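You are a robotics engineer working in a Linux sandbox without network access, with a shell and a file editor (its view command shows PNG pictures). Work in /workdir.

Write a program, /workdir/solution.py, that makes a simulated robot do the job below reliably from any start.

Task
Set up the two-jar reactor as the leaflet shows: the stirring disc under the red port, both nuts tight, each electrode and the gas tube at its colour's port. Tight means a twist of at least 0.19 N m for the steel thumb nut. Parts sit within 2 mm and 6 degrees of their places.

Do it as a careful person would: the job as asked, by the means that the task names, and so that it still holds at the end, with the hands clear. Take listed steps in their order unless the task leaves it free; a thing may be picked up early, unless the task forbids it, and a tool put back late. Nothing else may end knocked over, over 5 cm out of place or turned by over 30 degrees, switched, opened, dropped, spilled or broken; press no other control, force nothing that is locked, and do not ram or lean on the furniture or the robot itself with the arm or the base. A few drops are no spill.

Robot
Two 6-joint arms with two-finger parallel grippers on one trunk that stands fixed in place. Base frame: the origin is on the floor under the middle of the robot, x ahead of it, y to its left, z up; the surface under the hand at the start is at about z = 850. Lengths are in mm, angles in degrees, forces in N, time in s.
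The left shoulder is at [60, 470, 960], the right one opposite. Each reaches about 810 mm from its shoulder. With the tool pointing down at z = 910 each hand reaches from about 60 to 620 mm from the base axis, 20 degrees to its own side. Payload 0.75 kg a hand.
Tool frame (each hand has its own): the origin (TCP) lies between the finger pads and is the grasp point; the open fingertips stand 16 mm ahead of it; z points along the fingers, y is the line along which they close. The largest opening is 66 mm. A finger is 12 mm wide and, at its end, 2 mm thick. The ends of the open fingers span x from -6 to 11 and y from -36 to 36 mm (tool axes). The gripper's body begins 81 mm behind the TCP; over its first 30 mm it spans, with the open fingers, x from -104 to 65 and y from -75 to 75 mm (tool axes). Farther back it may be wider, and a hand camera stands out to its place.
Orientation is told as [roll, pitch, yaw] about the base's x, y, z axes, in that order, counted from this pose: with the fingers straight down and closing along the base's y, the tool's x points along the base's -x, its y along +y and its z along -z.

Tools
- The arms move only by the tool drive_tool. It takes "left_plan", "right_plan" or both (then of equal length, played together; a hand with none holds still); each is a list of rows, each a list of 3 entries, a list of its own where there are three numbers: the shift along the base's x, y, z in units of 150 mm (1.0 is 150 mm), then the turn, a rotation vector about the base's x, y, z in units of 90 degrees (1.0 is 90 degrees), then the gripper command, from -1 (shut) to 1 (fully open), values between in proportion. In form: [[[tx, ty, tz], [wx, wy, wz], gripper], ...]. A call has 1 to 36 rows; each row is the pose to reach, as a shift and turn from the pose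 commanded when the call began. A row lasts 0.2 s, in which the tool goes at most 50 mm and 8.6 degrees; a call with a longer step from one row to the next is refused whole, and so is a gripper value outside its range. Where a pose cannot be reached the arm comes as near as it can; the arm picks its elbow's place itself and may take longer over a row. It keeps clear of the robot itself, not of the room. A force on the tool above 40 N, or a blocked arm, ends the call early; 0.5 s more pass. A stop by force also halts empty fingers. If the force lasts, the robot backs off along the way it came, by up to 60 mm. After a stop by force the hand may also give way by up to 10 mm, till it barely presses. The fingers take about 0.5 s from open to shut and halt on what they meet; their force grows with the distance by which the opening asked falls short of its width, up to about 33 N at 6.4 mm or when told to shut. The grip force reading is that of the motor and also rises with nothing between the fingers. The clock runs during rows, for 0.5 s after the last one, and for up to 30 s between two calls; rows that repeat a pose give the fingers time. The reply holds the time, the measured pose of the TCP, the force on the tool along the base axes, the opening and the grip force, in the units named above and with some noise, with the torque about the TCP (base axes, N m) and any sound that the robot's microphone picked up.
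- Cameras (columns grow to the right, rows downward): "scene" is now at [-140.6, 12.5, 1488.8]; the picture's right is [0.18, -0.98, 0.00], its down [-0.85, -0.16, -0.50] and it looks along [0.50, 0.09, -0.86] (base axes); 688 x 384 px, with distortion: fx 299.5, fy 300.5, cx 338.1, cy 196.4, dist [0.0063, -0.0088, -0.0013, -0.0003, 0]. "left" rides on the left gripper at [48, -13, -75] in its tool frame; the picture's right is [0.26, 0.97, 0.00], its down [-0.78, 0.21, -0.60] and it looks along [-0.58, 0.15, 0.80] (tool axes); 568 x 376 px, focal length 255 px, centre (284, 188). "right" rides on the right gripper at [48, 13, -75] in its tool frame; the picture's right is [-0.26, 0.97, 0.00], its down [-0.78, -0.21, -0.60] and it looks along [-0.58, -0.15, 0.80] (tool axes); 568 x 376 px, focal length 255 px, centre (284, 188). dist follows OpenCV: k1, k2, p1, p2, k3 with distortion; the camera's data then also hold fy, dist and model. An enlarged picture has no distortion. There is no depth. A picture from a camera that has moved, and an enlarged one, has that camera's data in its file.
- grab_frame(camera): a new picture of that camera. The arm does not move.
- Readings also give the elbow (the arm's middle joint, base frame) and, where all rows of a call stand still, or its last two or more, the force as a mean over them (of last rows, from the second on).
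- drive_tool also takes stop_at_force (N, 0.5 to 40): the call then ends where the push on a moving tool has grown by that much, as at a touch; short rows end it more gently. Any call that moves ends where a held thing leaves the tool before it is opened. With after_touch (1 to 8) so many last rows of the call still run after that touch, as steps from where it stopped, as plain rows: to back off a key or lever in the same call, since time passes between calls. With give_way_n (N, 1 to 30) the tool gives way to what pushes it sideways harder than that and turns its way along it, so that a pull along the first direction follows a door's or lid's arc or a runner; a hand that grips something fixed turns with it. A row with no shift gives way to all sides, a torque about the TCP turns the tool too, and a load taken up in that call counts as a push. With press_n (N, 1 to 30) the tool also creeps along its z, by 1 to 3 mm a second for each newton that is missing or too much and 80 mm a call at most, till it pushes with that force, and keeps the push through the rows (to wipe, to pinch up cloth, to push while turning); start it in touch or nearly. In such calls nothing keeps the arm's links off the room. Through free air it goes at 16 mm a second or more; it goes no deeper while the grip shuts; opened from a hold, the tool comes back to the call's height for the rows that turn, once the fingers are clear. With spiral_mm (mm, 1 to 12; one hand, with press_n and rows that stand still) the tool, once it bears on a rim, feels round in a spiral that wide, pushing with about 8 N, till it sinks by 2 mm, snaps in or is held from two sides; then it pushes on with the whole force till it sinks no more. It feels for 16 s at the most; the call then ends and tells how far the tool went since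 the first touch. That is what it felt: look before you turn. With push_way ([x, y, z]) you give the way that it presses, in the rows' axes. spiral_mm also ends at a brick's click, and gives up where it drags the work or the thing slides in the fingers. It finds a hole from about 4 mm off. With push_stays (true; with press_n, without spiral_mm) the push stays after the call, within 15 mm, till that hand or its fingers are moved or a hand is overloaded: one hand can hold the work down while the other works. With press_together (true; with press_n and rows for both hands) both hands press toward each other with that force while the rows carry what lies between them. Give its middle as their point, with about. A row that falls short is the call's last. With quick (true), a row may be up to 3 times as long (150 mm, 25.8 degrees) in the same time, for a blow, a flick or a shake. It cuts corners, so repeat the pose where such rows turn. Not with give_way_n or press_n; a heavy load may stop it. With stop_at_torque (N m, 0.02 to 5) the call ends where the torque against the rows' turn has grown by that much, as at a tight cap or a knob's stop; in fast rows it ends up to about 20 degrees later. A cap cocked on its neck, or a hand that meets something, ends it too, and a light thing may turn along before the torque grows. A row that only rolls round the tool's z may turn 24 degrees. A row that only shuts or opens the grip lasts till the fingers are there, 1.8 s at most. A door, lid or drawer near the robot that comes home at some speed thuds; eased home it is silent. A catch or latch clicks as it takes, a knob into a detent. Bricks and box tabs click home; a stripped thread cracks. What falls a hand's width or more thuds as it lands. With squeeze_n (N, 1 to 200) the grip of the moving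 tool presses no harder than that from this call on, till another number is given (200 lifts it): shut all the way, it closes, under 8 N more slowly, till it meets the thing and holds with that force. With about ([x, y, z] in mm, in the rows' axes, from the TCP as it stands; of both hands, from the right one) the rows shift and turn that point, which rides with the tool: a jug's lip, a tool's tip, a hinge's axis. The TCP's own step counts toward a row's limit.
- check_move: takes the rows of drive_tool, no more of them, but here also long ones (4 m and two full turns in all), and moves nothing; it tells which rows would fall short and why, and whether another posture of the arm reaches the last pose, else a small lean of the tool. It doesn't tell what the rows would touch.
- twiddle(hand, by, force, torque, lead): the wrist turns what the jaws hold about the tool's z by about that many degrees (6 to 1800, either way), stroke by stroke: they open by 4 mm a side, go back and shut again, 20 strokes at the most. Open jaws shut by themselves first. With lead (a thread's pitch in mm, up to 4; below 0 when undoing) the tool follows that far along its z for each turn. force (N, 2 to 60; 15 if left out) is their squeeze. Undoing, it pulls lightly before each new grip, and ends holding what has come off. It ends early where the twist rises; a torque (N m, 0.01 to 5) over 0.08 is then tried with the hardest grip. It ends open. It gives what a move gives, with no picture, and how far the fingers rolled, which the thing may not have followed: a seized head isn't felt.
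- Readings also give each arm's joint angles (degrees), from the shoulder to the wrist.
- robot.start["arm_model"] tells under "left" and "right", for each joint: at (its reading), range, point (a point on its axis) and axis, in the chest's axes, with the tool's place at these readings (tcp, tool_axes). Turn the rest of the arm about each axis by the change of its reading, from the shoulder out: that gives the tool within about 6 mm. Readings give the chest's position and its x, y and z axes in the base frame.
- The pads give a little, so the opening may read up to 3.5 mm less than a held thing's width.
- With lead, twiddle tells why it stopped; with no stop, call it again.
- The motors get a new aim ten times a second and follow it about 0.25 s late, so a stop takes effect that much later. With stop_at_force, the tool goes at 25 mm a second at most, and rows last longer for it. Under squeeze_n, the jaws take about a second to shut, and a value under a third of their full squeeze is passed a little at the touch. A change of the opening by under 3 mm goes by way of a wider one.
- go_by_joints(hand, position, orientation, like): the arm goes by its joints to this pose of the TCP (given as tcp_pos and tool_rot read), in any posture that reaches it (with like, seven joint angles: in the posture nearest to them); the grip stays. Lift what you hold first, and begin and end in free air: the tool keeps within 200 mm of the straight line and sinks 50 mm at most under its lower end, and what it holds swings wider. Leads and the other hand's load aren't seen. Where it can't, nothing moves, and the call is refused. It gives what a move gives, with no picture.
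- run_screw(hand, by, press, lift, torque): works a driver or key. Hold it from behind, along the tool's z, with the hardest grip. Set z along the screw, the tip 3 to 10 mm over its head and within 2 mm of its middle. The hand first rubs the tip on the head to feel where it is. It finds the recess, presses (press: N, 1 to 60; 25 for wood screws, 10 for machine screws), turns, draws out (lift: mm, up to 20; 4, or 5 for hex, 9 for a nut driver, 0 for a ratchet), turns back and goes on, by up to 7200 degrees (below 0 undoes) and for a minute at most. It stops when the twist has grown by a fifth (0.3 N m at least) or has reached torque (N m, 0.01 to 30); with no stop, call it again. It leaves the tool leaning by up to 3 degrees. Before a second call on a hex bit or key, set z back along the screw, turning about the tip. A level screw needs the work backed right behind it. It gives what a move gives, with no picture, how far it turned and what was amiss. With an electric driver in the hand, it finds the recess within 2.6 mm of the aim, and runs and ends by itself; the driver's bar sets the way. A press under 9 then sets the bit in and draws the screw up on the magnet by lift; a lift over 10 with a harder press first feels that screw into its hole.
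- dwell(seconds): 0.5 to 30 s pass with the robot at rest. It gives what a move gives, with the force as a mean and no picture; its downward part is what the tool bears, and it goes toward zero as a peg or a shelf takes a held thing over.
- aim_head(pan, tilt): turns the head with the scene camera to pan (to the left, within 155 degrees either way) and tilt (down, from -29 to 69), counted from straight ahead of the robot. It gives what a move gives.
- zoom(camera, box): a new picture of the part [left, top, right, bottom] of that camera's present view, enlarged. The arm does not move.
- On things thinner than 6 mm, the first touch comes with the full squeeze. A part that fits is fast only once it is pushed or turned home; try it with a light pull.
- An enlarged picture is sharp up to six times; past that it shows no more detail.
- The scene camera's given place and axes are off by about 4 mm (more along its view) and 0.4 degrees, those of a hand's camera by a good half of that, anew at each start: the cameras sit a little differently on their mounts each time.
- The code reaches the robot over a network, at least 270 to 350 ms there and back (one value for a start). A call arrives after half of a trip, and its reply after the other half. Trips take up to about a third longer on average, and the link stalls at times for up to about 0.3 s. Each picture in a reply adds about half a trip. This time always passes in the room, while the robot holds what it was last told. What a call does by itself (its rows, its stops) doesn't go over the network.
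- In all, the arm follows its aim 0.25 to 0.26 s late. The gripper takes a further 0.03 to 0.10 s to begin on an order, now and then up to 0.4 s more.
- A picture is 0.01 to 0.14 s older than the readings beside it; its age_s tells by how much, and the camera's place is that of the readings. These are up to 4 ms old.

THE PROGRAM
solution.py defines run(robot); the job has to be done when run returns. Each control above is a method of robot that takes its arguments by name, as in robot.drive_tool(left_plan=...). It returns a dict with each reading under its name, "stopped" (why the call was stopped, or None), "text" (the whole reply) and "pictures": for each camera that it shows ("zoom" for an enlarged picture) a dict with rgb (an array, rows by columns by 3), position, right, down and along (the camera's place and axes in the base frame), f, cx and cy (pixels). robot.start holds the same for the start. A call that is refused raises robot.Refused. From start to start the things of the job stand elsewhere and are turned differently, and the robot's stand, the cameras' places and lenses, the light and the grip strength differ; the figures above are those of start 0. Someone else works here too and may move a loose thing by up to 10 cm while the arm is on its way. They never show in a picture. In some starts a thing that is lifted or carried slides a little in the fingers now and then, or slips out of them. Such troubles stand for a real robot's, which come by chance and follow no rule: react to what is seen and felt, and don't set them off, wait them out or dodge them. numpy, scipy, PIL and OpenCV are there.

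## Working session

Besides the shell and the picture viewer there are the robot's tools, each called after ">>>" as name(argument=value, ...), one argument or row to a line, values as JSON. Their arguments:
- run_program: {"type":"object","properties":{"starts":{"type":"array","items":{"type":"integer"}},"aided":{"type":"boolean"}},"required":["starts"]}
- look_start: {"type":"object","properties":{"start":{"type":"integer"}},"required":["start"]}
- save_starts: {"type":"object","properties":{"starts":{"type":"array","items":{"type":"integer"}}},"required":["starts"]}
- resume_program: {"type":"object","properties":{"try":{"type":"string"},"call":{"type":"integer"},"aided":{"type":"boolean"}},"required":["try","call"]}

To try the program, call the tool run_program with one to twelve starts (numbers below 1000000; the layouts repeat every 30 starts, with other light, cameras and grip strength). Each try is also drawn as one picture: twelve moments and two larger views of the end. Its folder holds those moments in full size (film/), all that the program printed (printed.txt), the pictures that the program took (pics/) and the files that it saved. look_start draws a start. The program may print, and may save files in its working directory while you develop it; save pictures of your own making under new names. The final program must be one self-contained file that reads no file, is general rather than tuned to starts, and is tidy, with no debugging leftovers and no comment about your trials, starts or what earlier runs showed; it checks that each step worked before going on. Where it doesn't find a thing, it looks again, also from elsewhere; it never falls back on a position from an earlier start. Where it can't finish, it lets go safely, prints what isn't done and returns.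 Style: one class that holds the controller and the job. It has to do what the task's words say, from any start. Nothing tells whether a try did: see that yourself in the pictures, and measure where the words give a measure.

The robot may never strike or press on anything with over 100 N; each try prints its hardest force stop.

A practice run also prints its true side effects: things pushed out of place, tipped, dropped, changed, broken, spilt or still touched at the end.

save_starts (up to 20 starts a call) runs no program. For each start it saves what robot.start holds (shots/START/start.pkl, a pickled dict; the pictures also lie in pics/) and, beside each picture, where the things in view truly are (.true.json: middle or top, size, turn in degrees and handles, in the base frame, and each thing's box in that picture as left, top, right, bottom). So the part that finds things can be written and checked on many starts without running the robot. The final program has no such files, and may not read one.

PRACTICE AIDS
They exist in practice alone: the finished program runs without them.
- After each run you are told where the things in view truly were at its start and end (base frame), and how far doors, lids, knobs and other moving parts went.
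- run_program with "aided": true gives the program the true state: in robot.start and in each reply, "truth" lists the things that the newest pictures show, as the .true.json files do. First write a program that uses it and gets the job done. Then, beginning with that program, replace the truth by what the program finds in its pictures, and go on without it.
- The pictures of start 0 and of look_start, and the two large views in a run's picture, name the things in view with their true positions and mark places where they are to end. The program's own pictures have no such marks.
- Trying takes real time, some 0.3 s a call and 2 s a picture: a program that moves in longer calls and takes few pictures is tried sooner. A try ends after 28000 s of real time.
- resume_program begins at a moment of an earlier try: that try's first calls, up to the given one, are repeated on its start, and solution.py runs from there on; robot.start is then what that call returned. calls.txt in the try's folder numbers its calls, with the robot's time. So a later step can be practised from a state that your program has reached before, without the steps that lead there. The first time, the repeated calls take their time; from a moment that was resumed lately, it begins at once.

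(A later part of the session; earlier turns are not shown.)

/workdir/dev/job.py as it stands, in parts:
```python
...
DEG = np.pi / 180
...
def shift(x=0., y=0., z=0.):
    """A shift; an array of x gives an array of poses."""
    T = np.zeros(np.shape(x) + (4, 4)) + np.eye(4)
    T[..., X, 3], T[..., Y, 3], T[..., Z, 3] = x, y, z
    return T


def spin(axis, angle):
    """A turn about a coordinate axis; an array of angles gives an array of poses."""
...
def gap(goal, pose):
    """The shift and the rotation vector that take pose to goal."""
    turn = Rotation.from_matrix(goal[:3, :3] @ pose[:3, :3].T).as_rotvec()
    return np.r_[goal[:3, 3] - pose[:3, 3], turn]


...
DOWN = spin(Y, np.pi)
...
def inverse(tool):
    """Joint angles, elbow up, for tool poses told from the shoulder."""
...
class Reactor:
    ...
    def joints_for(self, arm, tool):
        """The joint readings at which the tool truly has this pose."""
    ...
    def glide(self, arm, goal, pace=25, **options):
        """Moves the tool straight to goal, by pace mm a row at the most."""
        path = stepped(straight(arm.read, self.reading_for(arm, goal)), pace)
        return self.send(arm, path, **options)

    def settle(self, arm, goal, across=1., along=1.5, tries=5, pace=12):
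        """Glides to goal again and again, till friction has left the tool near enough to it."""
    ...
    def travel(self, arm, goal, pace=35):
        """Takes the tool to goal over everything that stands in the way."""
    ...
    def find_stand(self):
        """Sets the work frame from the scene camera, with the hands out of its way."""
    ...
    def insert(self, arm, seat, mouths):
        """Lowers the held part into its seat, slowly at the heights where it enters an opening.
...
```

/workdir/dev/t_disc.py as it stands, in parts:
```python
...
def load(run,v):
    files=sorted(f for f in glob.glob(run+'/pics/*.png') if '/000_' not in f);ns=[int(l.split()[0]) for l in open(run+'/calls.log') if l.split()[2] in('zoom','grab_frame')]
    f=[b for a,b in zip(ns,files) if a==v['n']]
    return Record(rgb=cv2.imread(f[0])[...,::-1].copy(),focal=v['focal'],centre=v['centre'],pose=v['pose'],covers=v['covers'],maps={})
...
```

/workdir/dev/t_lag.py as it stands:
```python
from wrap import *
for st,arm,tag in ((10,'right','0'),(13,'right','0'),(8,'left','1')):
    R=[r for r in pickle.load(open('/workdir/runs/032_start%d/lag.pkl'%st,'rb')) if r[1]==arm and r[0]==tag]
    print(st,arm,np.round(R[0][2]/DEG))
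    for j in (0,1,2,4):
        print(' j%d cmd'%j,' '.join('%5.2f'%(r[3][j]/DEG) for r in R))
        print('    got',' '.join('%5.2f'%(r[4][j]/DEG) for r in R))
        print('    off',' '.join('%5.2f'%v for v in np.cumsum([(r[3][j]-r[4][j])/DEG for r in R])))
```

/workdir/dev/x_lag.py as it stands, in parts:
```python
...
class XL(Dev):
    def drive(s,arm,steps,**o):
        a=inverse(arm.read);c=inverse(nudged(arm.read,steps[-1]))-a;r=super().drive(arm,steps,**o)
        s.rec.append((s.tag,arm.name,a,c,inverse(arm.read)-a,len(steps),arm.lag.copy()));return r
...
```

```bash
cd /workdir; cat src/c_vision.py
```

```text
# ---------------------------------------------------------------- fitting outlines to pictures

DIRECTIONS = compass(8)[:, :2, X].astype(np.float32)


def view_of(picture, pose):
    """A picture with its lens, its camera's pose and what hides things in it."""
    return Record(rgb=picture['rgb'], focal=picture['f'], pose=pose, covers=[], maps={},
                  centre=np.array([picture['cx'], picture['cy']]))


def told_pose(picture):
    return framed(np.c_[picture['right'], picture['down'], picture['along']], picture['position'])


def project(view, points):
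    axes = view.pose[:3, :3].T
    local = axes @ points.reshape(-1, 3).T - axes @ view.pose[:3, 3:]
    pixels = view.focal * local[:2] / np.maximum(local[2], 1) + view.centre[:, None]
    return pixels.T.reshape(points.shape[:-1] + (2,))


def in_frame(view, pixels, border=3):
    return ((pixels > border) & (pixels < np.array(view.rgb.shape[1::-1]) - border)).all(-1)


def edge_field(rgb, blur):
    """Squared colour gradient as a vector of twice its angle, so that its sign doesn't count."""
    smooth = cv2.GaussianBlur(np.sqrt(rgb.astype(np.float32) + 8), (0, 0), blur)
    gx, gy = (cv2.Scharr(smooth, cv2.CV_32F, k, 1 - k, scale=1 / 32) for k in (1, 0))
    add = np.ones((1, 3), np.float32)
    return np.dstack([cv2.transform(gx * gx - gy * gy, add), cv2.transform(2 * gx * gy, add)])


def edges(view, blur):
    """The view's edge field in units of its grain."""
    if blur not in view.maps:
        field = edge_field(view.rgb, blur)
        view.maps[blur] = field / (6 * np.median(norm(field[::3, ::3], axis=2)) + 1e-4 / blur ** 2)
    return view.maps[blur]


def softened(field):
    """An edge field in which all clear edges count alike."""
    return field / (np.hypot(field[..., :1], field[..., 1:]) + 2)


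def doubled(normals):
    x, y = normals[..., 0], normals[..., 1]
    return np.stack([x * x - y * y, 2 * x * y], -1)


def sample(image, pixels, method=cv2.INTER_LINEAR):
    pixels = pixels.astype(np.float32)
    return cv2.remap(image, pixels[..., 0], pixels[..., 1], method)


def posed_outline(bodies, eye):
    points, tangents = [], []
    for b in bodies:
        p, t = outline(b.solids, point(inv(b.pose), *eye))
        points.append(carry(b.pose, p))
        tangents.append(t @ b.pose[:3, :3].T)
    return np.vstack(points), np.vstack(tangents)


def contour(view, bodies, others=()):
    """Points and tangents of the bodies' outlines that show in the view."""
    eye = view.pose[:3, 3]
    points, tangents = posed_outline(bodies, eye)
    shown = in_frame(view, project(view, points))
    shown[shown] = ~hidden([*bodies, *others, *view.covers], eye, points[shown])
    return points[shown], tangents[shown]


def pixel_normals(view, points, tangents):
    pixels = project(view, points)
    along = unit(project(view, points + .01 * tangents) - pixels)
    return pixels, along[..., ::-1] * [-1, 1]


def edge_peaks(view, pixels, normals, reach, blur):
    """Offsets and strengths of the edges that cross the normals within reach."""
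    steps = np.arange(-reach, reach + .1, .5)
    field = sample(edges(view, blur), pixels[:, None] + steps[:, None] * normals[:, None],
                   cv2.INTER_CUBIC)
    across = (field * doubled(normals)[:, None]).sum(2)
    before, at, after = across[:, :-2], across[:, 1:-1], across[:, 2:]
    peak = (at > before) & (at >= after) & (at > .75 * norm(field[:, 1:-1], axis=2))
    offset = steps[1:-1] + .25 * (before - after) / np.minimum(before - 2 * at + after, -1e-9)
    at = np.where(peak, at, 0)
    return np.where(peak, offset, 0), at / (at + 1.5) * (1 + .15 * np.log1p(at ** .5))


def edges_within(view, reach):
    """For each of 8 directions, the clearest edge across it within reach pixels."""
    if ('within', reach) not in view.maps:
        field = softened(edges(view, 1.))
        planes = np.maximum(DIRECTIONS @ field.reshape(-1, 2).T, 0).reshape(8, *field.shape[:2])
        form = cv2.getStructuringElement(cv2.MORPH_ELLIPSE, (2 * reach + 1,) * 2)
        planes = np.array([cv2.dilate(plane ** 2, form) for plane in planes])
        planes -= .4 * planes.mean(0)
        planes[:, [0, -1]] = planes[:, :, [0, -1]] = planes.mean()
        view.maps['within', reach] = planes
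    return view.maps['within', reach]


def pixel_slopes(view, points, normals, pivot):
    """How far each pixel moves along its normal when the points shift and turn about pivot."""
    local = (points - view.pose[:3, 3]) @ view.pose[:3, :3]
    ray = np.c_[normals, -(normals * local[:, :2]).sum(1) / local[:, 2]] * view.focal / local[:, 2:]
    ray = ray @ view.pose[:3, :3].T
    return np.c_[ray, np.cross(points - pivot, ray)]


def motion(step, pivot):
    return nudged(shift(*pivot), step) @ shift(*-pivot)


def moved(bodies, T):
    return [body(b.name, b.solids, T @ b.pose) for b in bodies]


def leaders(points, apart, most):
    """The indices of the first few points that keep apart from each other."""
    rest, chosen = np.arange(len(points)), []
    while len(rest) and len(chosen) < most:
        chosen.append(rest[0])
        rest = rest[norm(points[rest] - points[rest[0]], axis=1) > apart]
    return chosen


def rough_steps(view, bodies, pivot, cov, others=()):
    """Searches the view for the bodies as far as cov allows, with ever narrower tolerance."""
    points, tangents = contour(view, bodies, others)
    if len(points) < 8:
        return np.zeros((1, 6))
    dice = np.random.default_rng(0)
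    keep = dice.permutation(len(points))[:250]
    points, normals = points[keep], pixel_normals(view, points[keep], tangents[keep])[1]
    direction = (doubled(normals) @ DIRECTIONS.T).argmax(1)
    root = np.linalg.cholesky(cov)
    slopes = pixel_slopes(view, points, normals, pivot) @ root / len(points) ** .5
    sizes, ways = np.linalg.svd(slopes, full_matrices=False)[1:]
    best, scatter = np.zeros((1, 6)), np.full(6, 1.2)
    for reach in (9, 6, 4, 3, 2, 1):
        if reach > max(sizes[0], 1):
            continue
        count = int(min(60 * len(best) ** .5 * np.maximum(2 * scatter * sizes / reach, 1).prod(), 5000))
        tries = np.r_[best, np.resize(best, (count, 6)) + scatter * dice.normal(size=(count, 6))]
        steps = tries @ ways @ root.T
        turns = Rotation.from_rotvec(steps[:, 3:]).as_matrix()
        pixels = project(view, (points - pivot) @ turns.swapaxes(1, 2) + steps[:, None, :3] + pivot)
        u, v = (np.clip(pixels[..., k] + .5, 0, view.rgb.shape[1 - k] - 1).astype(int) for k in (0, 1))
        score = edges_within(view, reach)[direction, v, u].mean(1) - .002 * (tries ** 2).sum(1)
        tries = tries[np.argsort(-score)]
        best = np.r_[tries[leaders(tries * sizes, 3, 6)], tries[:5 * reach]]
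        scatter = np.minimum(.4 * reach / sizes, .6)
    return best[leaders(best * sizes, 3, 5)] @ ways @ root.T


FINE = ((4, 1.), (2.5, 1.), (1.5, .7))
COARSE = ((5, 1.2),) + FINE


def fit(views, bodies, pivot, cov, others=(), step=np.zeros(6), rounds=FINE):
    """The rigid step about pivot that lays the bodies' outlines on the views' edges.

    cov tells how far off the bodies may be. The result holds the step, its covariance, the share
    of the outline that lies on an edge, and the number of outline points in view.
    """
    prior = inv(cov)
    for reach, blur in rounds:
        T = motion(step, pivot)
        found = []
        for view in views:
            points, tangents = contour(view, moved(bodies, T), others)
            if len(points):
                pixels, normals = pixel_normals(view, points, tangents)
                found.append((view, carry(inv(T), points), pixels, normals,
                              *edge_peaks(view, pixels, normals, reach + 1, blur)))
        for width in reach * np.array([.7, .5, .35]):
            T = motion(step, pivot)
            weight, pull, matched, count = prior.copy(), -prior @ step, 0., 0
            for view, points, pixels, normals, offsets, strengths in found:
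                points = carry(T, points)
                misses = offsets - ((project(view, points) - pixels) * normals).sum(1)[:, None]
                trust = strengths / (1 + (misses / width) ** 2) ** 2
                pick = np.arange(len(points)), trust.argmax(1)
                slopes = pixel_slopes(view, points, normals, pivot + step[:3])
                weighted = slopes.T * trust[pick] / (4 * width) ** 2
                weight += weighted @ slopes
                pull += weighted @ misses[pick]
                near = abs(misses[pick]) < max(1, view.focal / 700)
                matched += np.minimum(strengths[pick], 1) @ near
                count += len(points)
            step = step + np.linalg.solve(weight, pull)
    return Record(step=step, cov=inv(weight), score=matched / max(count, 1), count=count)


def search(views, bodies, pivot, cov, others=()):
    """Like fit, for bodies that may be many pixels off in the first view."""
    options = []
    for step in rough_steps(views[0], bodies, pivot, cov, others):
        options.append(fit(views, bodies, pivot, cov, others, step, COARSE))
        if options[-1].score > .68:
            break
    return max(options, key=lambda found: found.score - .004 * found.step @ inv(cov) @ found.step)


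def votes(view, bodies, spots, tile, shades=(), most=60):
    """The share of the bodies' outline that lies on edges when they are shifted to each spot."""
    if 'soft' not in view.maps:
        view.maps['soft'] = softened(edges(view, 1.))
    shares = np.zeros(len(spots))
    tiles = spots[:, :2] // tile @ [1, 1000]
    for here in (tiles == k for k in np.unique(tiles)):
        centre = spots[here].mean(0)
        eye = view.pose[:3, 3] - centre
        points, tangents = posed_outline(bodies, eye)
        shown = np.flatnonzero(~hidden([*bodies, *shades], eye, points))
        shown = shown[np.linspace(0, len(shown) - 1, min(most, len(shown))).astype(int)]
        normals = doubled(pixel_normals(view, points[shown] + centre, tangents[shown])[1])
        pixels = project(view, points[shown] + spots[here, None])
        shares[here] = np.einsum('ijk,jk->i', sample(view.maps['soft'], pixels), normals) / len(shown)
    return shares


def board_place(view, bodies, shades):
    """Where the work frame's origin lies in the base frame, by a view of the scene camera."""
    spots = np.stack(np.meshgrid(np.arange(150, 620, 5.), np.arange(-300, 400, 5.), MAT_HEIGHT),
                     -1).reshape(-1, 3)
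    origin = spots[votes(view, bodies, spots, 120, shades, 500).argmax()]
    T = shift(*origin)
    found = fit([view], moved(bodies, T), origin, spread((5, 5, 3), .4), moved(shades, T))
    return origin + found.step[:3], found.score


# ---------------------------------------------------------------- finding the loose parts

def grid(xs, ys, step, height=0.):
    x, y = np.meshgrid(np.arange(*xs, step), np.arange(*ys, step))
    return np.c_[x.ravel(), y.ravel(), np.full(x.size, height)]


def past_mat(spots):
    """How far spots lie outside the mat, and the way out across its nearest edge."""
    over = spots @ MAT.normals[[0, 1, 3, 4]].T - MAT.bounds[[0, 1, 3, 4]]
    return over.max(-1), MAT.normals[[0, 1, 3, 4]][over.argmax(-1)]


def free_ground(terrain, step, room):
    """Spots on the mat and on the table around it with that much room about them."""
    spots = grid((-110, 300), (-520, 600), step)
    spots[:, Z] = np.where(past_mat(spots)[0] < 0, 0, TABLE)
    return spots[clearance(terrain, spots * [1, 1, 0] + 2 * UP) >= min(room, MARGINS[-1])]


def in_sight(view, points, things):
    """Which points the view shows from near enough and steeply enough."""
    eye = view.pose[:3, 3]
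    distance = norm(eye - points, axis=1)
    shown = (in_frame(view, project(view, points), 8) & (distance < 420)
             & (eye[Z] - points[:, Z] > .55 * distance))
    shown[shown] = ~hidden([*things, *view.covers], eye, points[shown])
    return shown


def near_colour(view, points, colour, reach):
    """Which points show within reach of a patch of that colour."""
    hsv = cv2.cvtColor(view.rgb, cv2.COLOR_RGB2HSV)
    mask = sum(cv2.inRange(hsv, low, high) for low, high in COLOURS[colour])
    mask = cv2.morphologyEx(mask, cv2.MORPH_OPEN, np.ones((2, 2), np.uint8))
    apart = cv2.distanceTransform((mask == 0).astype(np.uint8), cv2.DIST_L2, 3)
    u, v = np.clip(project(view, points).round().astype(int), 0, np.array(mask.shape[::-1]) - 1).T
    return apart[v, u] < reach * view.focal / norm(points - view.pose[:3, 3], axis=1) + 1


def resting_poses(name, fallen):
    """The ways in which a part may stand or lie with its mark over the origin."""
    look = LOOKS[name]
    headings = compass(18 if name in ('jar', 'bushing') else 90)
    if fallen:
        return headings @ shift(z=look.lying) @ spin(Y, np.pi / 2) @ shift(*-look.mark)
    return headings @ shift(*-look.mark[:2]) if name == 'lid' else np.eye(4)[None]


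def hints(view, name, spots, poses, things):
    """The places and poses at which the view may show a part, the likeliest first."""
    look = LOOKS[name]
    marks = spots + point(poses[0], *look.mark)
    likely = in_sight(view, marks, [])
    if look.colour:
        likely[likely] = near_colour(view, marks[likely], look.colour, look.reach)
    spots, marks = spots[likely], marks[likely]
    shares = np.array([votes(view, [part(name, pose)], spots, 80) for pose in poses])
    best = shares.max(0)
    order = np.argsort(-best)[:(best > look.hint).sum()]
    order = order[in_sight(view, marks[order], things)]
    found = []
    for k in order[leaders(spots[order], .7 * GRIPS[name].width, 4)]:
        found.append(part(name, shift(*spots[k]) @ poses[shares[:, k].argmax()]))
        found[-1].share = best[k]
    return found


def leanings(thing):
    """The poses that a thing may have at its place: lying any way round, or leaning off the mat."""
    if thing.name == 'bushing' and lean(thing.pose) > 45:
        centre = shift(*middle(thing))
        return centre @ compass(16) @ inv(centre) @ thing.pose
    foot = skin(thing.solids[:1], 8)[:, X].max()
    spot = thing.pose[:3, 3]
    over, outward = past_mat(spot)
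    if thing.name not in ('jar', 'collar', 'disc') or not -8 < over < foot + 3:
        return [thing.pose]
    over = np.clip(over, 0, foot)
    slope = -TABLE / (foot + over)
    tipped = np.r_[0, 0, -slope * over, slope * np.cross(UP, outward)]
    flat = shift(*spot[:2])
    return flat, shift(z=TABLE) @ flat, nudged(flat, tipped)


def matched(view, thing, others, doubt):
    """The best fit of a resting thing to a close view, no farther off than about doubt."""
    options = []
    for guess in (part(thing.name, pose) for pose in leanings(thing)):
        centre = middle(guess)
        tipped = 2 < lean(guess.pose) < 45
        cov = spread((doubt, doubt, 1.2 if tipped else .6), (5, 5, 2) if tipped else (.6, .6, 6))
        found = search([view], [guess], centre, cov, others)
        found.pose = motion(found.step, centre) @ guess.pose
        options.append(found)
    return max(options, key=lambda found: found.score)


def confirms(name, found):
    """Whether a fit shows that a part is where it is expected."""
    return found.count > 25 and found.score > min(LOOKS[name].match, .42)


def convincing(view, name, found, others):
    """Whether a fit shows a part where none was known."""
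    look = LOOKS[name]
    mark = carry(found.pose, look.mark[None])
    if found.count <= 25 or found.score <= look.match:
        return False
    if look.colour and not near_colour(view, mark, look.colour, look.reach)[0]:
        return False
    return (name not in LOOK_ALIKES
            or matched(view, part(LOOK_ALIKES[name], found.pose), others, 3).score < found.score)
```

```bash
cd /workdir/dev; python3 t_lag.py; grep -h "drive_tool" ../runs/032_start10/calls.log | sed -n 20,40p | cut -c1-250
```

```text
10 right [49.0 38.0 40.0  0.0 88.0 -0.0]
 j0 cmd -0.59  0.65 -0.16  0.75 -0.64  0.27 -0.49 -0.02 -0.89  0.21  0.06  0.01 -0.45  0.06  0.06  0.33  0.00 -0.84 -0.78  0.62 -0.35 -0.14  0.32  0.18 -0.36 -0.01
    got -0.63  0.48 -0.02  0.82 -0.53  0.00 -0.13 -0.21 -0.11 -0.01  0.05 -0.01 -0.15  0.00  0.02  0.12  0.03 -0.20 -0.82  0.57 -0.11 -0.31  0.01  0.25 -0.07 -0.06
    off  0.04  0.21  0.07  0.01 -0.09  0.18 -0.18  0.01 -0.77 -0.56 -0.55 -0.52 -0.83 -0.77 -0.73 -0.52 -0.54 -1.18 -1.14 -1.09 -1.32 -1.15 -0.84 -0.90 -1.19 -1.15
 j1 cmd -1.85 -0.71 -0.40  2.40  1.35 -0.87 -3.09 -0.46 -4.74  2.28 -1.77 -0.97 -0.57  0.35  0.35  2.29  0.89 -2.88 -1.89 -0.41 -0.03 -1.74 -0.04 -0.04  3.15  0.62
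    got  0.06 -0.30 -0.36 -0.16  1.87 -0.08 -2.22 -0.04  0.72  2.12 -0.07 -0.81 -0.77 -0.01 -0.13  1.03  1.25 -1.36 -0.29 -0.38 -0.08 -1.65 -0.01 -0.52  1.33  1.45
    off -1.91 -2.31 -2.36  0.19 -0.32 -1.11 -1.98 -2.40 -7.86 -7.70 -9.40 -9.56 -9.36 -9.01 -8.52 -7.26 -7.62 -9.14 -10.75 -10.78 -10.74 -10.83 -10.86 -10.38 -8.57 -9.40
 j2 cmd -0.64  0.68  0.79 -4.12 -1.65  1.63  4.87 -0.34  9.07  0.49 -0.52  0.36  2.41  0.07 -1.07 -4.63 -1.06  5.60  2.85 -0.59 -0.42  4.96  0.49  0.34 -5.76 -0.39
    got -1.04 -0.38  0.29 -1.81 -2.63  0.65  5.07 -0.12 -4.68  0.58 -0.52 -0.20  2.34  0.70 -1.30 -3.35 -1.82  2.64  2.53  0.05 -0.58  3.81  0.15  1.80 -4.71 -2.14
    off  0.40  1.47  1.96 -0.35  0.63  1.61  1.41  1.20 14.95 14.86 14.86 15.41 15.48 14.85 15.07 13.79 14.55 17.51 17.83 17.18 17.35 18.50 18.84 17.38 16.33 18.07
 j4 cmd  0.43 -0.29 -0.58  2.91  0.99 -0.90 -2.59  0.44 -8.32 -1.54  0.05  0.27 -2.08  0.58  0.13  3.49  0.23 -4.45 -1.72  0.40  0.23 -2.62 -0.47 -0.48  3.54  0.20
    got  0.48  0.29 -0.54  1.67  1.66 -0.37 -2.85  0.56  3.83 -1.38 -0.24  0.51 -2.17  0.20  0.35  3.04  0.57 -2.11 -1.71  0.01  0.38 -2.06  0.00 -1.60  3.10  1.32
    off -0.05 -0.64 -0.68  0.55 -0.11 -0.64 -0.38 -0.50 -12.65 -12.80 -12.51 -12.75 -12.65 -12.28 -12.49 -12.05 -12.39 -14.74 -14.74 -14.35 -14.50 -15.06 -15.54 -14.41 -13.96 -15.08
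13 right [46.0 33.0 48.0 -0.0 95.0  0.0]
 j0 cmd -0.57  0.34  0.27 -0.61 -0.14  0.02  0.37  0.02 -1.03 -0.63  0.70  0.04  0.35 -0.04 -0.07  0.17 -0.05 -1.08 -0.48  0.12  0.19  0.10  0.08  0.04  0.33 -0.14
    got -0.49 -0.01  0.49 -0.35 -0.15  0.00  0.05  0.06  0.01 -0.74  0.39  0.01  0.37  0.02  0.00  0.05  0.02 -0.11 -0.32 -0.04  0.01  0.02  0.04 -0.02  0.41  0.04
    off -0.08  0.27  0.05 -0.21 -0.20 -0.18  0.15  0.11 -0.93 -0.82 -0.51 -0.48 -0.50 -0.55 -0.62 -0.51 -0.58 -1.55 -1.72 -1.55 -1.37 -1.29 -1.25 -1.20 -1.28 -1.46
 j1 cmd -2.45 -0.85 -0.15  2.29  0.16  0.13 -1.65 -0.34 -2.98  3.12 -1.16 -0.94 -1.26 -0.34  0.41 -1.58  0.67 -2.72  2.56  0.30 -0.39 -3.07 -0.64 -0.11  2.38  0.72
    got -0.40 -0.70 -0.29  1.07  0.03  0.01 -0.11 -0.17  0.13  2.60  0.25 -0.40 -0.93 -0.58 -0.03 -1.52  0.01 -1.20  1.71  0.53 -0.04 -1.57 -0.53 -0.29  0.65  0.90
    off -2.05 -2.20 -2.06 -0.84 -0.71 -0.59 -2.13 -2.30 -5.41 -4.89 -6.30 -6.84 -7.17 -6.93 -6.49 -6.54 -5.89 -7.41 -6.56 -6.79 -7.13 -8.63 -8.74 -8.55 -6.82 -7.00
 j2 cmd -1.16  1.09  0.63 -0.18  0.28 -0.52 -0.12  0.92  5.31 -3.27 -0.33  1.19  1.06  0.45 -0.59  4.19 -0.79  4.87 -3.51 -0.30  0.77  5.34  0.42  0.00 -2.51 -0.45
    got -1.80  0.01  0.80 -0.28  0.59  0.04 -0.57  0.28 -2.43 -2.31 -1.04  0.87  0.44  0.80  0.01  4.04 -0.14  1.71 -3.20 -0.75  0.14  4.90  0.42  0.39 -1.78 -0.61
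    off  0.64  1.72  1.54  1.64  1.34  0.77  1.21  1.84  9.59  8.62  9.32  9.65 10.27  9.92  9.31  9.45  8.80 11.96 11.65 12.10 12.74 13.19 13.19 12.80 12.07 12.23
 j4 cmd  1.45 -0.16 -0.18 -1.33 -0.44  0.31  0.38 -0.51 -5.13  0.96  0.33 -0.70 -0.19 -0.35  0.40 -2.68  0.38 -4.68  1.50 -0.01 -0.24 -3.11 -0.20 -0.03  0.90  0.25
    got  1.31  0.09 -0.11 -0.89 -0.62  0.05  0.68 -0.21  2.45  0.40  0.79 -0.61  0.16 -0.59  0.14 -2.66  0.13 -1.62  1.50  0.23 -0.09 -2.92 -0.17 -0.21  0.59  0.09
    off  0.15 -0.10 -0.16 -0.60 -0.42 -0.16 -0.46 -0.76 -8.33 -7.77 -8.23 -8.32 -8.67 -8.43 -8.17 -8.18 -7.93 -10.99 -11.00 -11.23 -11.38 -11.58 -11.61 -11.43 -11.12 -10.96
8 left [-42.0 -23.0 115.0  -0.0  88.0   0.0]
 j0 cmd -0.92 -0.52  0.22 -0.59  0.21  0.30  1.13  0.15 -1.59 -0.80  0.31  0.21 -0.51 -0.24  0.01 -0.95  0.44 -1.89  1.22  0.18 -0.30 -0.83  1.03 -0.31 -0.22 -0.16
    got -0.40 -0.65 -0.07 -0.42 -0.17  0.52  0.98  0.05 -0.44 -0.64  0.00  0.16  0.07 -0.24 -0.34 -0.87  0.01 -0.43  1.04  0.36 -0.01 -1.52  0.88  0.03 -0.06  0.09
    off -0.52 -0.39 -0.10 -0.27  0.11 -0.11  0.04  0.13 -1.02 -1.18 -0.87 -0.82 -1.40 -1.39 -1.04 -1.12 -0.69 -2.16 -1.98 -2.15 -2.44 -1.74 -1.58 -1.93 -2.09 -2.34
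 j1 cmd  1.71 -1.20 -0.22 -0.76  1.72  0.30 -1.17  0.42  0.27  1.26 -0.87 -0.84 -1.07  0.34  0.45  1.17 -0.90 -1.41 -0.67 -0.27 -0.18  1.31 -0.78 -0.77  2.05 -0.65
    got  1.22 -0.58 -0.11 -1.17  0.83  0.67 -0.58  0.03  1.10  0.95  0.23 -1.12 -1.27 -0.07  0.33  1.01 -0.09 -1.41 -0.00 -0.10 -0.26  0.66 -0.00 -0.86  1.34 -0.00
    off  0.49 -0.13 -0.24  0.18  1.06  0.70  0.11  0.49 -0.33 -0.03 -1.12 -0.85 -0.65 -0.25 -0.13  0.03 -0.78 -0.77 -1.45 -1.62 -1.53 -0.88 -1.65 -1.57 -0.86 -1.51
 j2 cmd -2.47 -0.24  0.00  2.33  0.25 -0.43 -2.17  0.24 -0.20  4.04  0.24  0.19 -1.06 -0.29 -0.03 -1.23 -0.11  1.17 -0.33 -0.13  0.10  2.50  0.18  0.15 -1.03 -0.34
    got -1.57 -0.24 -0.41  1.83  0.50  0.08 -2.16 -0.08 -0.70  3.47  0.05  0.30 -0.22 -0.26 -0.24 -0.91 -0.19  0.39 -0.11 -0.19 -0.06  1.88  0.03  0.35 -0.23 -0.46
    off -0.90 -0.90 -0.49  0.01 -0.24 -0.74 -0.75 -0.43  0.07  0.64  0.83  0.73 -0.12 -0.15  0.06 -0.26 -0.17  0.61  0.40  0.46  0.62  1.24  1.39  1.19  0.39  0.51
 j4 cmd  1.34  0.35 -0.30 -1.93 -0.17  0.61  1.55 -0.15  0.36 -4.18 -0.01 -0.01  2.03 -0.21 -0.04  0.81  0.28 -1.79  0.48 -0.27 -0.17 -2.03  0.15  0.04 -0.27 -0.05
    got  0.75  0.52  0.22 -1.76 -0.54  0.35  1.64  0.05  1.38 -4.13  0.01  0.05  1.91 -0.10  0.05  0.34  0.29 -0.86  0.63  0.01 -0.18 -2.11  0.07 -0.00 -0.10 -0.10
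    off  0.59  0.41 -0.10 -0.27  0.10  0.36  0.27  0.07 -0.94 -0.99 -1.00 -1.07 -0.95 -1.06 -1.14 -0.67 -0.68 -1.61 -1.76 -2.03 -2.02 -1.95 -1.86 -1.82 -2.00 -1.95
21 34.8 drive_tool {'left_plan': 1} None | left joints allow a turn about the tool's z of: [30.0, -310.0]
22 35.9 drive_tool {'left_plan': 1} None | left joints allow a turn about the tool's z of: [30.0, -310.0]
23 37.0 drive_tool {'left_plan': 1} None | left joints allow a turn about the tool's z of: [30.0, -310.0]
24 40.6 drive_tool {'left_plan': 14} None | left joints allow a turn about the tool's z of: [310.0, -30.0]
25 41.7 drive_tool {'left_plan': 1} None | left joints allow a turn about the tool's z of: [310.0, -30.0]
26 42.7 drive_tool {'left_plan': 1} None | left joints allow a turn about the tool's z of: [310.0, -30.0]
27 43.8 drive_tool {'left_plan': 1} None | left joints allow a turn about the tool's z of: [310.0, -30.0]
28 44.9 drive_tool {'left_plan': 1} None | left joints allow a turn about the tool's z of: [310.0, -30.0]
29 45.9 drive_tool {'left_plan': 1} None | left joints allow a turn about the tool's z of: [310.0, -30.0]
30 47.2 drive_tool {'left_plan': 1} None | left joints allow a turn about the tool's z of: [310.0, -30.0]
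31 48.2 drive_tool {'left_plan': 1} None | left joints allow a turn about the tool's z of: [310.0, -30.0]
32 49.3 drive_tool {'left_plan': 1} None | left joints allow a turn about the tool's z of: [310.0, -30.0]
33 54.6 drive_tool {'left_plan': 21} None | left joints allow a turn about the tool's z of: [180.0, -160.0]
34 55.9 drive_tool {'left_plan': 2} None | left joints allow a turn about the tool's z of: [170.0, -170.0]
35 57.0 drive_tool {'left_plan': 1} None | left joints allow a turn about the tool's z of: [170.0, -170.0]
36 58.0 drive_tool {'left_plan': 1} None | left joints allow a turn about the tool's z of: [170.0, -170.0]
37 59.1 drive_tool {'left_plan': 1} None | left joints allow a turn about the tool's z of: [170.0, -170.0]
38 60.1 drive_tool {'left_plan': 1} None | left joints allow a turn about the tool's z of: [170.0, -170.0]
39 61.2 drive_tool {'left_plan': 1} None | left joints allow a turn about the tool's z of: [170.0, -170.0]
40 62.3 drive_tool {'left_plan': 1} None | left joints allow a turn about the tool's z of: [170.0, -170.0]
41 63.3 drive_tool {'left_plan': 1} None | left joints allow a turn about the tool's z of: [170.0, -170.0]
```

```bash
cd /workdir/dev; cat > x_settle.py <<'EOF'
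from wrap import *
VAR={'A':(0,10,.7,0),'B':(2,10,.7,1),'C':(2,2,.3,1),'D':(4,10,.7,1),'E':(2,10,1.5,1)}
class XS(Dev):
    def settle_v(s,arm,goal,v,across=1.2,along=1.,tries=6):
        rest,e1,e2,first=VAR[v];seq=[]
        for k in range(tries+1):
            miss=gap(goal,s.tool(arm));seq.append(miss)
            if k==tries or norm(miss[:2])<across and abs(miss[Z])<along and norm(miss[3:])<1.5*DEG: break
            s.glide(arm,goal,12,eager=e1 if norm(miss[:3])>3 and (k==0 or not first) else e2,rest=rest)
        return seq
    def trial(s):
        s.rec=[];s.find_stand();dice=np.random.default_rng(int(os.getcwd().split('start')[1]))
        for arm in s.arms:
            for k,(x,y,tilt) in enumerate(((0,98,0),(-50,250,0),(20,40,25))):
                spot=np.array([x,y*arm.side]);out=np.arctan2(*(spot-arm.base[:2,3])[::-1])
                for t in range(tilt,60,5):
                    tool=shift(*spot,175)@spin(Z,out)@spin(Y,-t*DEG)@DOWN
                    if s.joints_for(arm,tool)[2]>36*DEG: break
                s.travel(arm,shift(z=25)@tool)
                for n in range(3):
                    for v in VAR:
                        t0=s.robot.t
                        s.glide(arm,shift(*dice.normal(size=2)*8,30)@tool,12)
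                        s.glide(arm,shift(*dice.normal(size=2)*1.5,12)@tool,12)
                        s.glide(arm,shift(z=3)@tool,8,rest=VAR[v][0])
                        seq=s.settle_v(arm,tool,v)
                        s.drive(arm,[np.zeros(6)]*4)
                        s.rec.append((v,arm.name,k,inverse(arm.read)[2]/DEG,seq,gap(tool,s.tool(arm)),s.robot.t-t0))
        pickle.dump(s.rec,open('settle.pkl','wb'))
EOF
cat > ../solution.py <<'EOF'
import sys; sys.path.insert(0,'/workdir/dev')
from x_settle import *
def run(robot): XS(robot).trial()
EOF
```

```text
(no output)
```

>>> run_program(
  starts=[10,13,8],
  aided=true,
)

```text
start 10: the program ran to its end; ended at 967 s after 596 calls; force stops 0; side effects: none; picture: runs/033_start10/film.png
truly, at the start (base frame, mm): cell jar middle [407.0, 240.0, 891.0], turned -90.0 degrees; sealing collar middle [391.0, 438.0, 863.0], turned -178.0 degrees; cell jar middle [505.0, 240.0, 891.0], turned -90.0 degrees; sealing collar middle [477.0, 460.0, 862.0], turned 5.0 degrees; stirring disc middle [446.0, 336.0, 861.0], turned 149.0 degrees; cell lid middle [401.0, -263.0, 861.0], turned 101.0 degrees; bushing middle [529.0, 348.0, 865.0], turned -33.0 degrees; working electrode middle [530.0, -295.0, 912.0], turned -90.0 degrees; reference electrode middle [530.0, -115.0, 912.0], turned -90.0 degrees; counter electrode middle [530.0, -175.0, 912.0], turned -90.0 degrees; gas tube middle [530.0, -235.0, 915.0], turned -90.0 degrees; salt bridge middle [472.0, -205.0, 930.0], turned -90.0 degrees; steel thumb nut middle [530.0, 165.0, 862.0], turned -90.0 degrees; steel thumb nut middle [530.0, -45.0, 862.0], turned -90.0 degrees; jar stand middle [435.0, 60.0, 913.0], turned -90.0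 degrees; notebook middle [480.0, -645.0, 856.0], turned -94.0 degrees
truly, at the end (base frame, mm): cell jar middle [407.0, 240.0, 891.0], turned -90.0 degrees; sealing collar middle [391.0, 438.0, 863.0], turned -178.0 degrees; cell jar middle [505.0, 240.0, 891.0], turned -90.0 degrees; sealing collar middle [477.0, 460.0, 862.0], turned 5.0 degrees; stirring disc middle [446.0, 336.0, 861.0], turned 149.0 degrees; cell lid middle [401.0, -263.0, 861.0], turned 101.0 degrees; bushing middle [529.0, 348.0, 865.0], turned -33.0 degrees; bushing middle [589.0, -118.0, 859.0], turned -81.0 degrees; working electrode middle [530.0, -295.0, 912.0], turned -90.0 degrees; reference electrode middle [530.0, -115.0, 912.0], turned -90.0 degrees; counter electrode middle [530.0, -175.0, 912.0], turned -90.0 degrees; gas tube middle [530.0, -235.0, 915.0], turned -90.0 degrees; salt bridge middle [472.0, -205.0, 930.0], turned -90.0 degrees; steel thumb nut middle [530.0, 165.0, 862.0], turned -90.0 degrees; steel thumb nut middle [530.0, -45.0, 862.0], turned -90.0 degrees; set-up board middle [455.0, 60.0, 891.0], turned -90.0 degrees

start 13: the program ran to its end; ended at 953 s after 602 calls; force stops 0; side effects: none; picture: runs/033_start13/film.png
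truly, at the start (base frame, mm): cell jar middle [407.0, 190.0, 891.0], turned -90.0 degrees; sealing collar middle [449.0, 304.0, 863.0], turned -91.0 degrees; cell jar middle [492.0, 195.0, 891.0], turned 100.0 degrees; sealing collar middle [377.0, 387.0, 863.0], turned -51.0 degrees; cell lid middle [373.0, -244.0, 861.0], turned -88.0 degrees; bushing middle [547.0, 174.0, 865.0], turned -1.0 degrees; bushing middle [352.0, 222.0, 865.0], turned 48.0 degrees; bushing middle [370.0, -50.0, 865.0], turned -140.0 degrees; working electrode middle [530.0, -345.0, 912.0], turned -90.0 degrees; reference electrode middle [530.0, -165.0, 912.0], turned -90.0 degrees; counter electrode middle [530.0, -225.0, 912.0], turned -90.0 degrees; gas tube middle [530.0, -285.0, 915.0], turned -90.0 degrees; salt bridge middle [472.0, -255.0, 930.0], turned -90.0 degrees; steel thumb nut middle [507.0, 17.0, 862.0], turned -87.0 degrees; notebook middle [480.0, -695.0, 856.0], turned -94.0 degrees; jar stand middle [435.0, 10.0, 913.0], turned -90.0 degrees
truly, at the end (base frame, mm): cell jar middle [407.0, 190.0, 891.0], turned -90.0 degrees; sealing collar middle [449.0, 304.0, 863.0], turned -91.0 degrees; cell jar middle [492.0, 195.0, 891.0], turned 100.0 degrees; sealing collar middle [377.0, 387.0, 863.0], turned -51.0 degrees; stirring disc middle [455.0, 362.0, 861.0], turned -90.0 degrees; cell lid middle [373.0, -244.0, 861.0], turned -88.0 degrees; bushing middle [547.0, 174.0, 865.0], turned -1.0 degrees; bushing middle [352.0, 222.0, 865.0], turned 48.0 degrees; bushing middle [370.0, -50.0, 865.0], turned -140.0 degrees; working electrode middle [530.0, -345.0, 912.0], turned -90.0 degrees; reference electrode middle [530.0, -165.0, 912.0], turned -90.0 degrees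; counter electrode middle [530.0, -225.0, 912.0], turned -90.0 degrees; gas tube middle [530.0, -285.0, 915.0], turned -90.0 degrees; salt bridge middle [472.0, -255.0, 930.0], turned -90.0 degrees; steel thumb nut middle [507.0, 17.0, 862.0], turned -87.0 degrees; set-up board middle [455.0, 10.0, 891.0], turned -90.0 degrees

start 8: the program ran to its end; ended at 936 s after 575 calls; force stops 0; side effects: none; picture: runs/033_start8/film.png
truly, at the start (base frame, mm): cell jar middle [257.0, 240.0, 891.0], turned -90.0 degrees; sealing collar middle [266.0, 507.0, 857.0], turned -48.0 degrees; cell jar middle [355.0, 240.0, 891.0], turned -90.0 degrees; sealing collar middle [417.0, 419.0, 863.0], turned -98.0 degrees; stirring disc middle [323.0, 420.0, 861.0], turned -173.0 degrees; cell lid middle [243.0, -205.0, 861.0], turned -90.0 degrees; bushing middle [346.0, 107.0, 865.0], turned 179.0 degrees; bushing middle [450.0, -174.0, 859.0], turned 11.0 degrees; working electrode middle [380.0, -295.0, 912.0], turned -90.0 degrees; reference electrode middle [380.0, -115.0, 912.0], turned -90.0 degrees; counter electrode middle [380.0, -175.0, 912.0], turned -90.0 degrees; gas tube middle [380.0, -235.0, 915.0], turned -90.0 degrees; salt bridge middle [322.0, -205.0, 930.0], turned -90.0 degrees; steel thumb nut middle [380.0, 165.0, 862.0], turned -90.0 degrees; steel thumb nut middle [359.0, 50.0, 862.0], turned -168.0 degrees; set-up board middle [305.0, 60.0, 891.0], turned -90.0 degrees
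truly, at the end (base frame, mm): cell jar middle [257.0, 240.0, 891.0], turned -90.0 degrees; sealing collar middle [266.0, 507.0, 857.0], turned -48.0 degrees; cell jar middle [355.0, 240.0, 891.0], turned -90.0 degrees; sealing collar middle [417.0, 419.0, 863.0], turned -98.0 degrees; stirring disc middle [323.0, 420.0, 861.0], turned -173.0 degrees; cell lid middle [243.0, -205.0, 861.0], turned -90.0 degrees; bushing middle [346.0, 107.0, 865.0], turned 179.0 degrees; working electrode middle [380.0, -295.0, 912.0], turned -90.0 degrees; reference electrode middle [380.0, -115.0, 912.0], turned -90.0 degrees; counter electrode middle [380.0, -175.0, 912.0], turned -90.0 degrees; gas tube middle [380.0, -235.0, 915.0], turned -90.0 degrees; salt bridge middle [322.0, -205.0, 930.0], turned -90.0 degrees; steel thumb nut middle [380.0, 165.0, 862.0], turned -90.0 degrees; steel thumb nut middle [359.0, 50.0, 862.0], turned -168.0 degrees; set-up board middle [305.0, 60.0, 891.0], turned -90.0 degrees; jar stand middle [285.0, 60.0, 913.0], turned -90.0 degrees
```

```bash
cd /workdir/dev; cat > t_settle.py <<'EOF'
from wrap import *
import glob,sys
R=[r for f in glob.glob('/workdir/runs/%s_start*/settle.pkl'%sys.argv[1]) for r in pickle.load(open(f,'rb'))]
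for v in sorted({r[0] for r in R}):
  for nm,sel in (('ext',lambda r:r[3]<55),('near',lambda r:r[3]>=55)):
    S=[r for r in R if r[0]==v and sel(r)]
    f=np.array([r[5] for r in S]);n=np.array([len(r[4])-1 for r in S]);low=np.array([max(m[2] for m in r[4]) for r in S]);first=np.array([r[4][0] for r in S])
    print(v,nm,len(S),'tries %.1f'%n.mean(),'t %.1f'%np.mean([r[6] for r in S]),'z pct',np.percentile(f[:,2],[0,10,50,90,100]),'xy',np.percentile(norm(f[:,:2],axis=1),[50,90,100]),'deepest',np.percentile(low,[50,90,100]),'first z',np.percentile(first[:,2],[0,50,100]))
for v in sys.argv[2:]:
  for r in [r for r in R if r[0]==v][:30]: print(v,r[1][0],r[2],'%.0f'%r[3],' '.join('(%.1f %.1f)'%(norm(m[:2]),m[2]) for m in r[4]),'=> (%.1f %.1f)'%(norm(r[5][:2]),r[5][2]))
EOF
python3 t_settle.py 033 B
```

```text
A ext 13 tries 3.4 t 9.8 z pct [-1.2 -0.9  0.0  2.8  3.0] xy [0.7 1.1 1.3] deepest [1.8 5.2 7.6] first z [-4.4 -3.3  5.2]
A near 41 tries 2.3 t 8.6 z pct [-2.4 -0.8  0.3  1.3  2.6] xy [0.6 1.1 2.0] deepest [0.4 3.3 4.2] first z [-5.3 -3.3 -0.1]
B ext 12 tries 1.9 t 9.5 z pct [-2.1 -0.8 -0.1  0.5  3.0] xy [0.7 1.1 1.3] deepest [0.3 2.7 3.1] first z [-4.5 -3.2 -1.8]
B near 42 tries 2.6 t 10.5 z pct [-1.6 -1.1  0.3  1.1  2.0] xy [0.7 1.2 1.4] deepest [0.9 2.6 7.1] first z [-5.5 -2.9  1.6]
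C ext 12 tries 2.4 t 10.2 z pct [-3.3 -0.9 -0.1  0.5  2.9] xy [0.8 1.1 1.4] deepest [1.0 3.0 6.8] first z [-3.7 -1.9  6.8]
C near 42 tries 2.8 t 10.7 z pct [-3.2 -1.2  0.1  0.8  1.3] xy [0.7 1.1 1.5] deepest [0.8 3.2 4.7] first z [-6.3 -3.0  0.3]
D ext 12 tries 2.2 t 11.0 z pct [-3.8 -1.5 -0.4  0.1  0.4] xy [0.5 0.9 1.0] deepest [0.2 3.3 5.2] first z [-3.8 -1.7 -0.0]
D near 42 tries 2.1 t 11.0 z pct [-1.2 -0.7  0.1  0.7  0.9] xy [0.7 1.2 1.3] deepest [0.4 2.1 4.7] first z [-5.0 -2.7  1.2]
E ext 12 tries 2.7 t 10.5 z pct [-0.8 -0.7 -0.2  1.5  4.7] xy [0.8 1.1 2.2] deepest [0.6 3.8 4.9] first z [-4.1 -2.7  4.0]
E near 42 tries 2.3 t 9.9 z pct [-1.0 -0.8  0.2  0.7  1.5] xy [0.6 1.0 1.3] deepest [0.5 2.4 3.6] first z [-7.7 -2.8 -0.3]
B l 0 88 (0.7 -2.5) (0.7 -0.2) => (0.7 0.2)
B l 0 88 (1.0 -5.5) (2.1 2.0) (1.7 1.3) (1.6 0.4) (1.2 0.4) (0.9 1.0) => (0.8 1.1)
B l 0 89 (1.2 -1.6) (1.1 0.7) => (1.2 0.7)
B l 1 117 (0.3 0.6) => (0.4 0.9)
B l 1 117 (0.8 -1.6) (1.3 -0.4) (0.3 1.2) (0.3 1.3) (0.9 -0.4) => (1.0 -0.5)
B l 1 117 (2.1 -0.5) (1.2 1.5) (0.8 0.6) => (0.7 0.4)
B l 2 97 (0.4 -3.1) (0.1 -0.7) => (0.1 -0.4)
B l 2 98 (1.3 -3.1) (0.3 1.2) (0.5 1.1) (0.9 -0.6) => (0.9 -1.0)
B l 2 98 (0.7 -2.1) (0.5 0.3) => (0.6 0.3)
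B r 0 56 (0.3 -1.0) (0.8 -1.0) (0.7 -0.5) => (0.7 -0.6)
B r 0 55 (1.5 0.4) (1.1 2.7) (0.9 0.1) => (0.9 0.2)
B r 0 56 (1.4 1.6) (1.5 -0.6) (1.4 -0.9) (0.4 -0.2) => (0.5 -0.4)
B r 1 101 (0.8 -4.6) (0.9 0.7) => (1.0 0.8)
B r 1 101 (1.1 -4.1) (1.2 0.4) => (1.3 0.6)
B r 1 101 (0.2 -3.4) (1.1 1.0) => (1.1 1.3)
B r 2 69 (0.9 -2.5) (0.9 -1.6) (1.6 -1.4) (0.8 1.4) (0.8 -3.3) (2.6 -3.6) (1.1 -1.8) => (1.2 -1.6)
B r 2 69 (0.5 -2.0) (0.3 -0.9) => (0.3 -0.4)
B r 2 69 (1.5 -3.0) (0.8 -1.1) (0.7 1.2) (0.6 0.9) => (0.6 0.9)
B l 0 40 (0.4 -3.5) (0.7 0.4) => (0.9 0.1)
B l 0 39 (0.5 -1.8) (0.6 -1.9) (0.6 0.6) => (0.5 0.5)
B l 0 39 (0.7 -3.2) (0.7 -0.3) => (0.7 -0.5)
B l 1 90 (0.6 -3.8) (1.7 0.2) (1.5 0.8) (1.0 0.9) => (1.1 0.8)
B l 1 89 (1.0 -2.0) (0.7 1.4) (0.4 1.6) (1.4 1.4) (0.5 1.4) (0.3 1.0) => (0.3 0.3)
B l 1 90 (2.0 -1.9) (0.5 0.7) => (0.2 1.1)
B l 2 59 (2.8 -3.0) (2.3 0.1) (0.9 -5.5) (0.7 -6.1) (0.9 -4.0) (0.5 0.8) => (0.5 1.2)
B l 2 59 (0.8 -1.2) (1.4 1.8) (1.0 1.1) (0.3 1.7) (0.6 1.5) (0.0 0.2) => (0.2 -0.3)
B l 2 59 (1.4 -4.3) (0.4 -0.0) => (0.4 0.6)
B r 0 37 (0.2 -3.0) (0.2 0.2) => (0.1 -0.2)
B r 0 37 (0.2 -4.4) (0.9 -1.2) (1.0 2.8) (1.0 -3.3) (1.5 -4.3) (0.6 -3.6) (1.3 3.1) => (1.3 3.0)
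B r 0 37 (0.9 -2.9) (0.4 -3.1) (0.7 2.9) (1.6 -1.6) (0.5 -2.2) (1.4 -2.1) (0.3 -2.1) => (0.3 -2.1)
```

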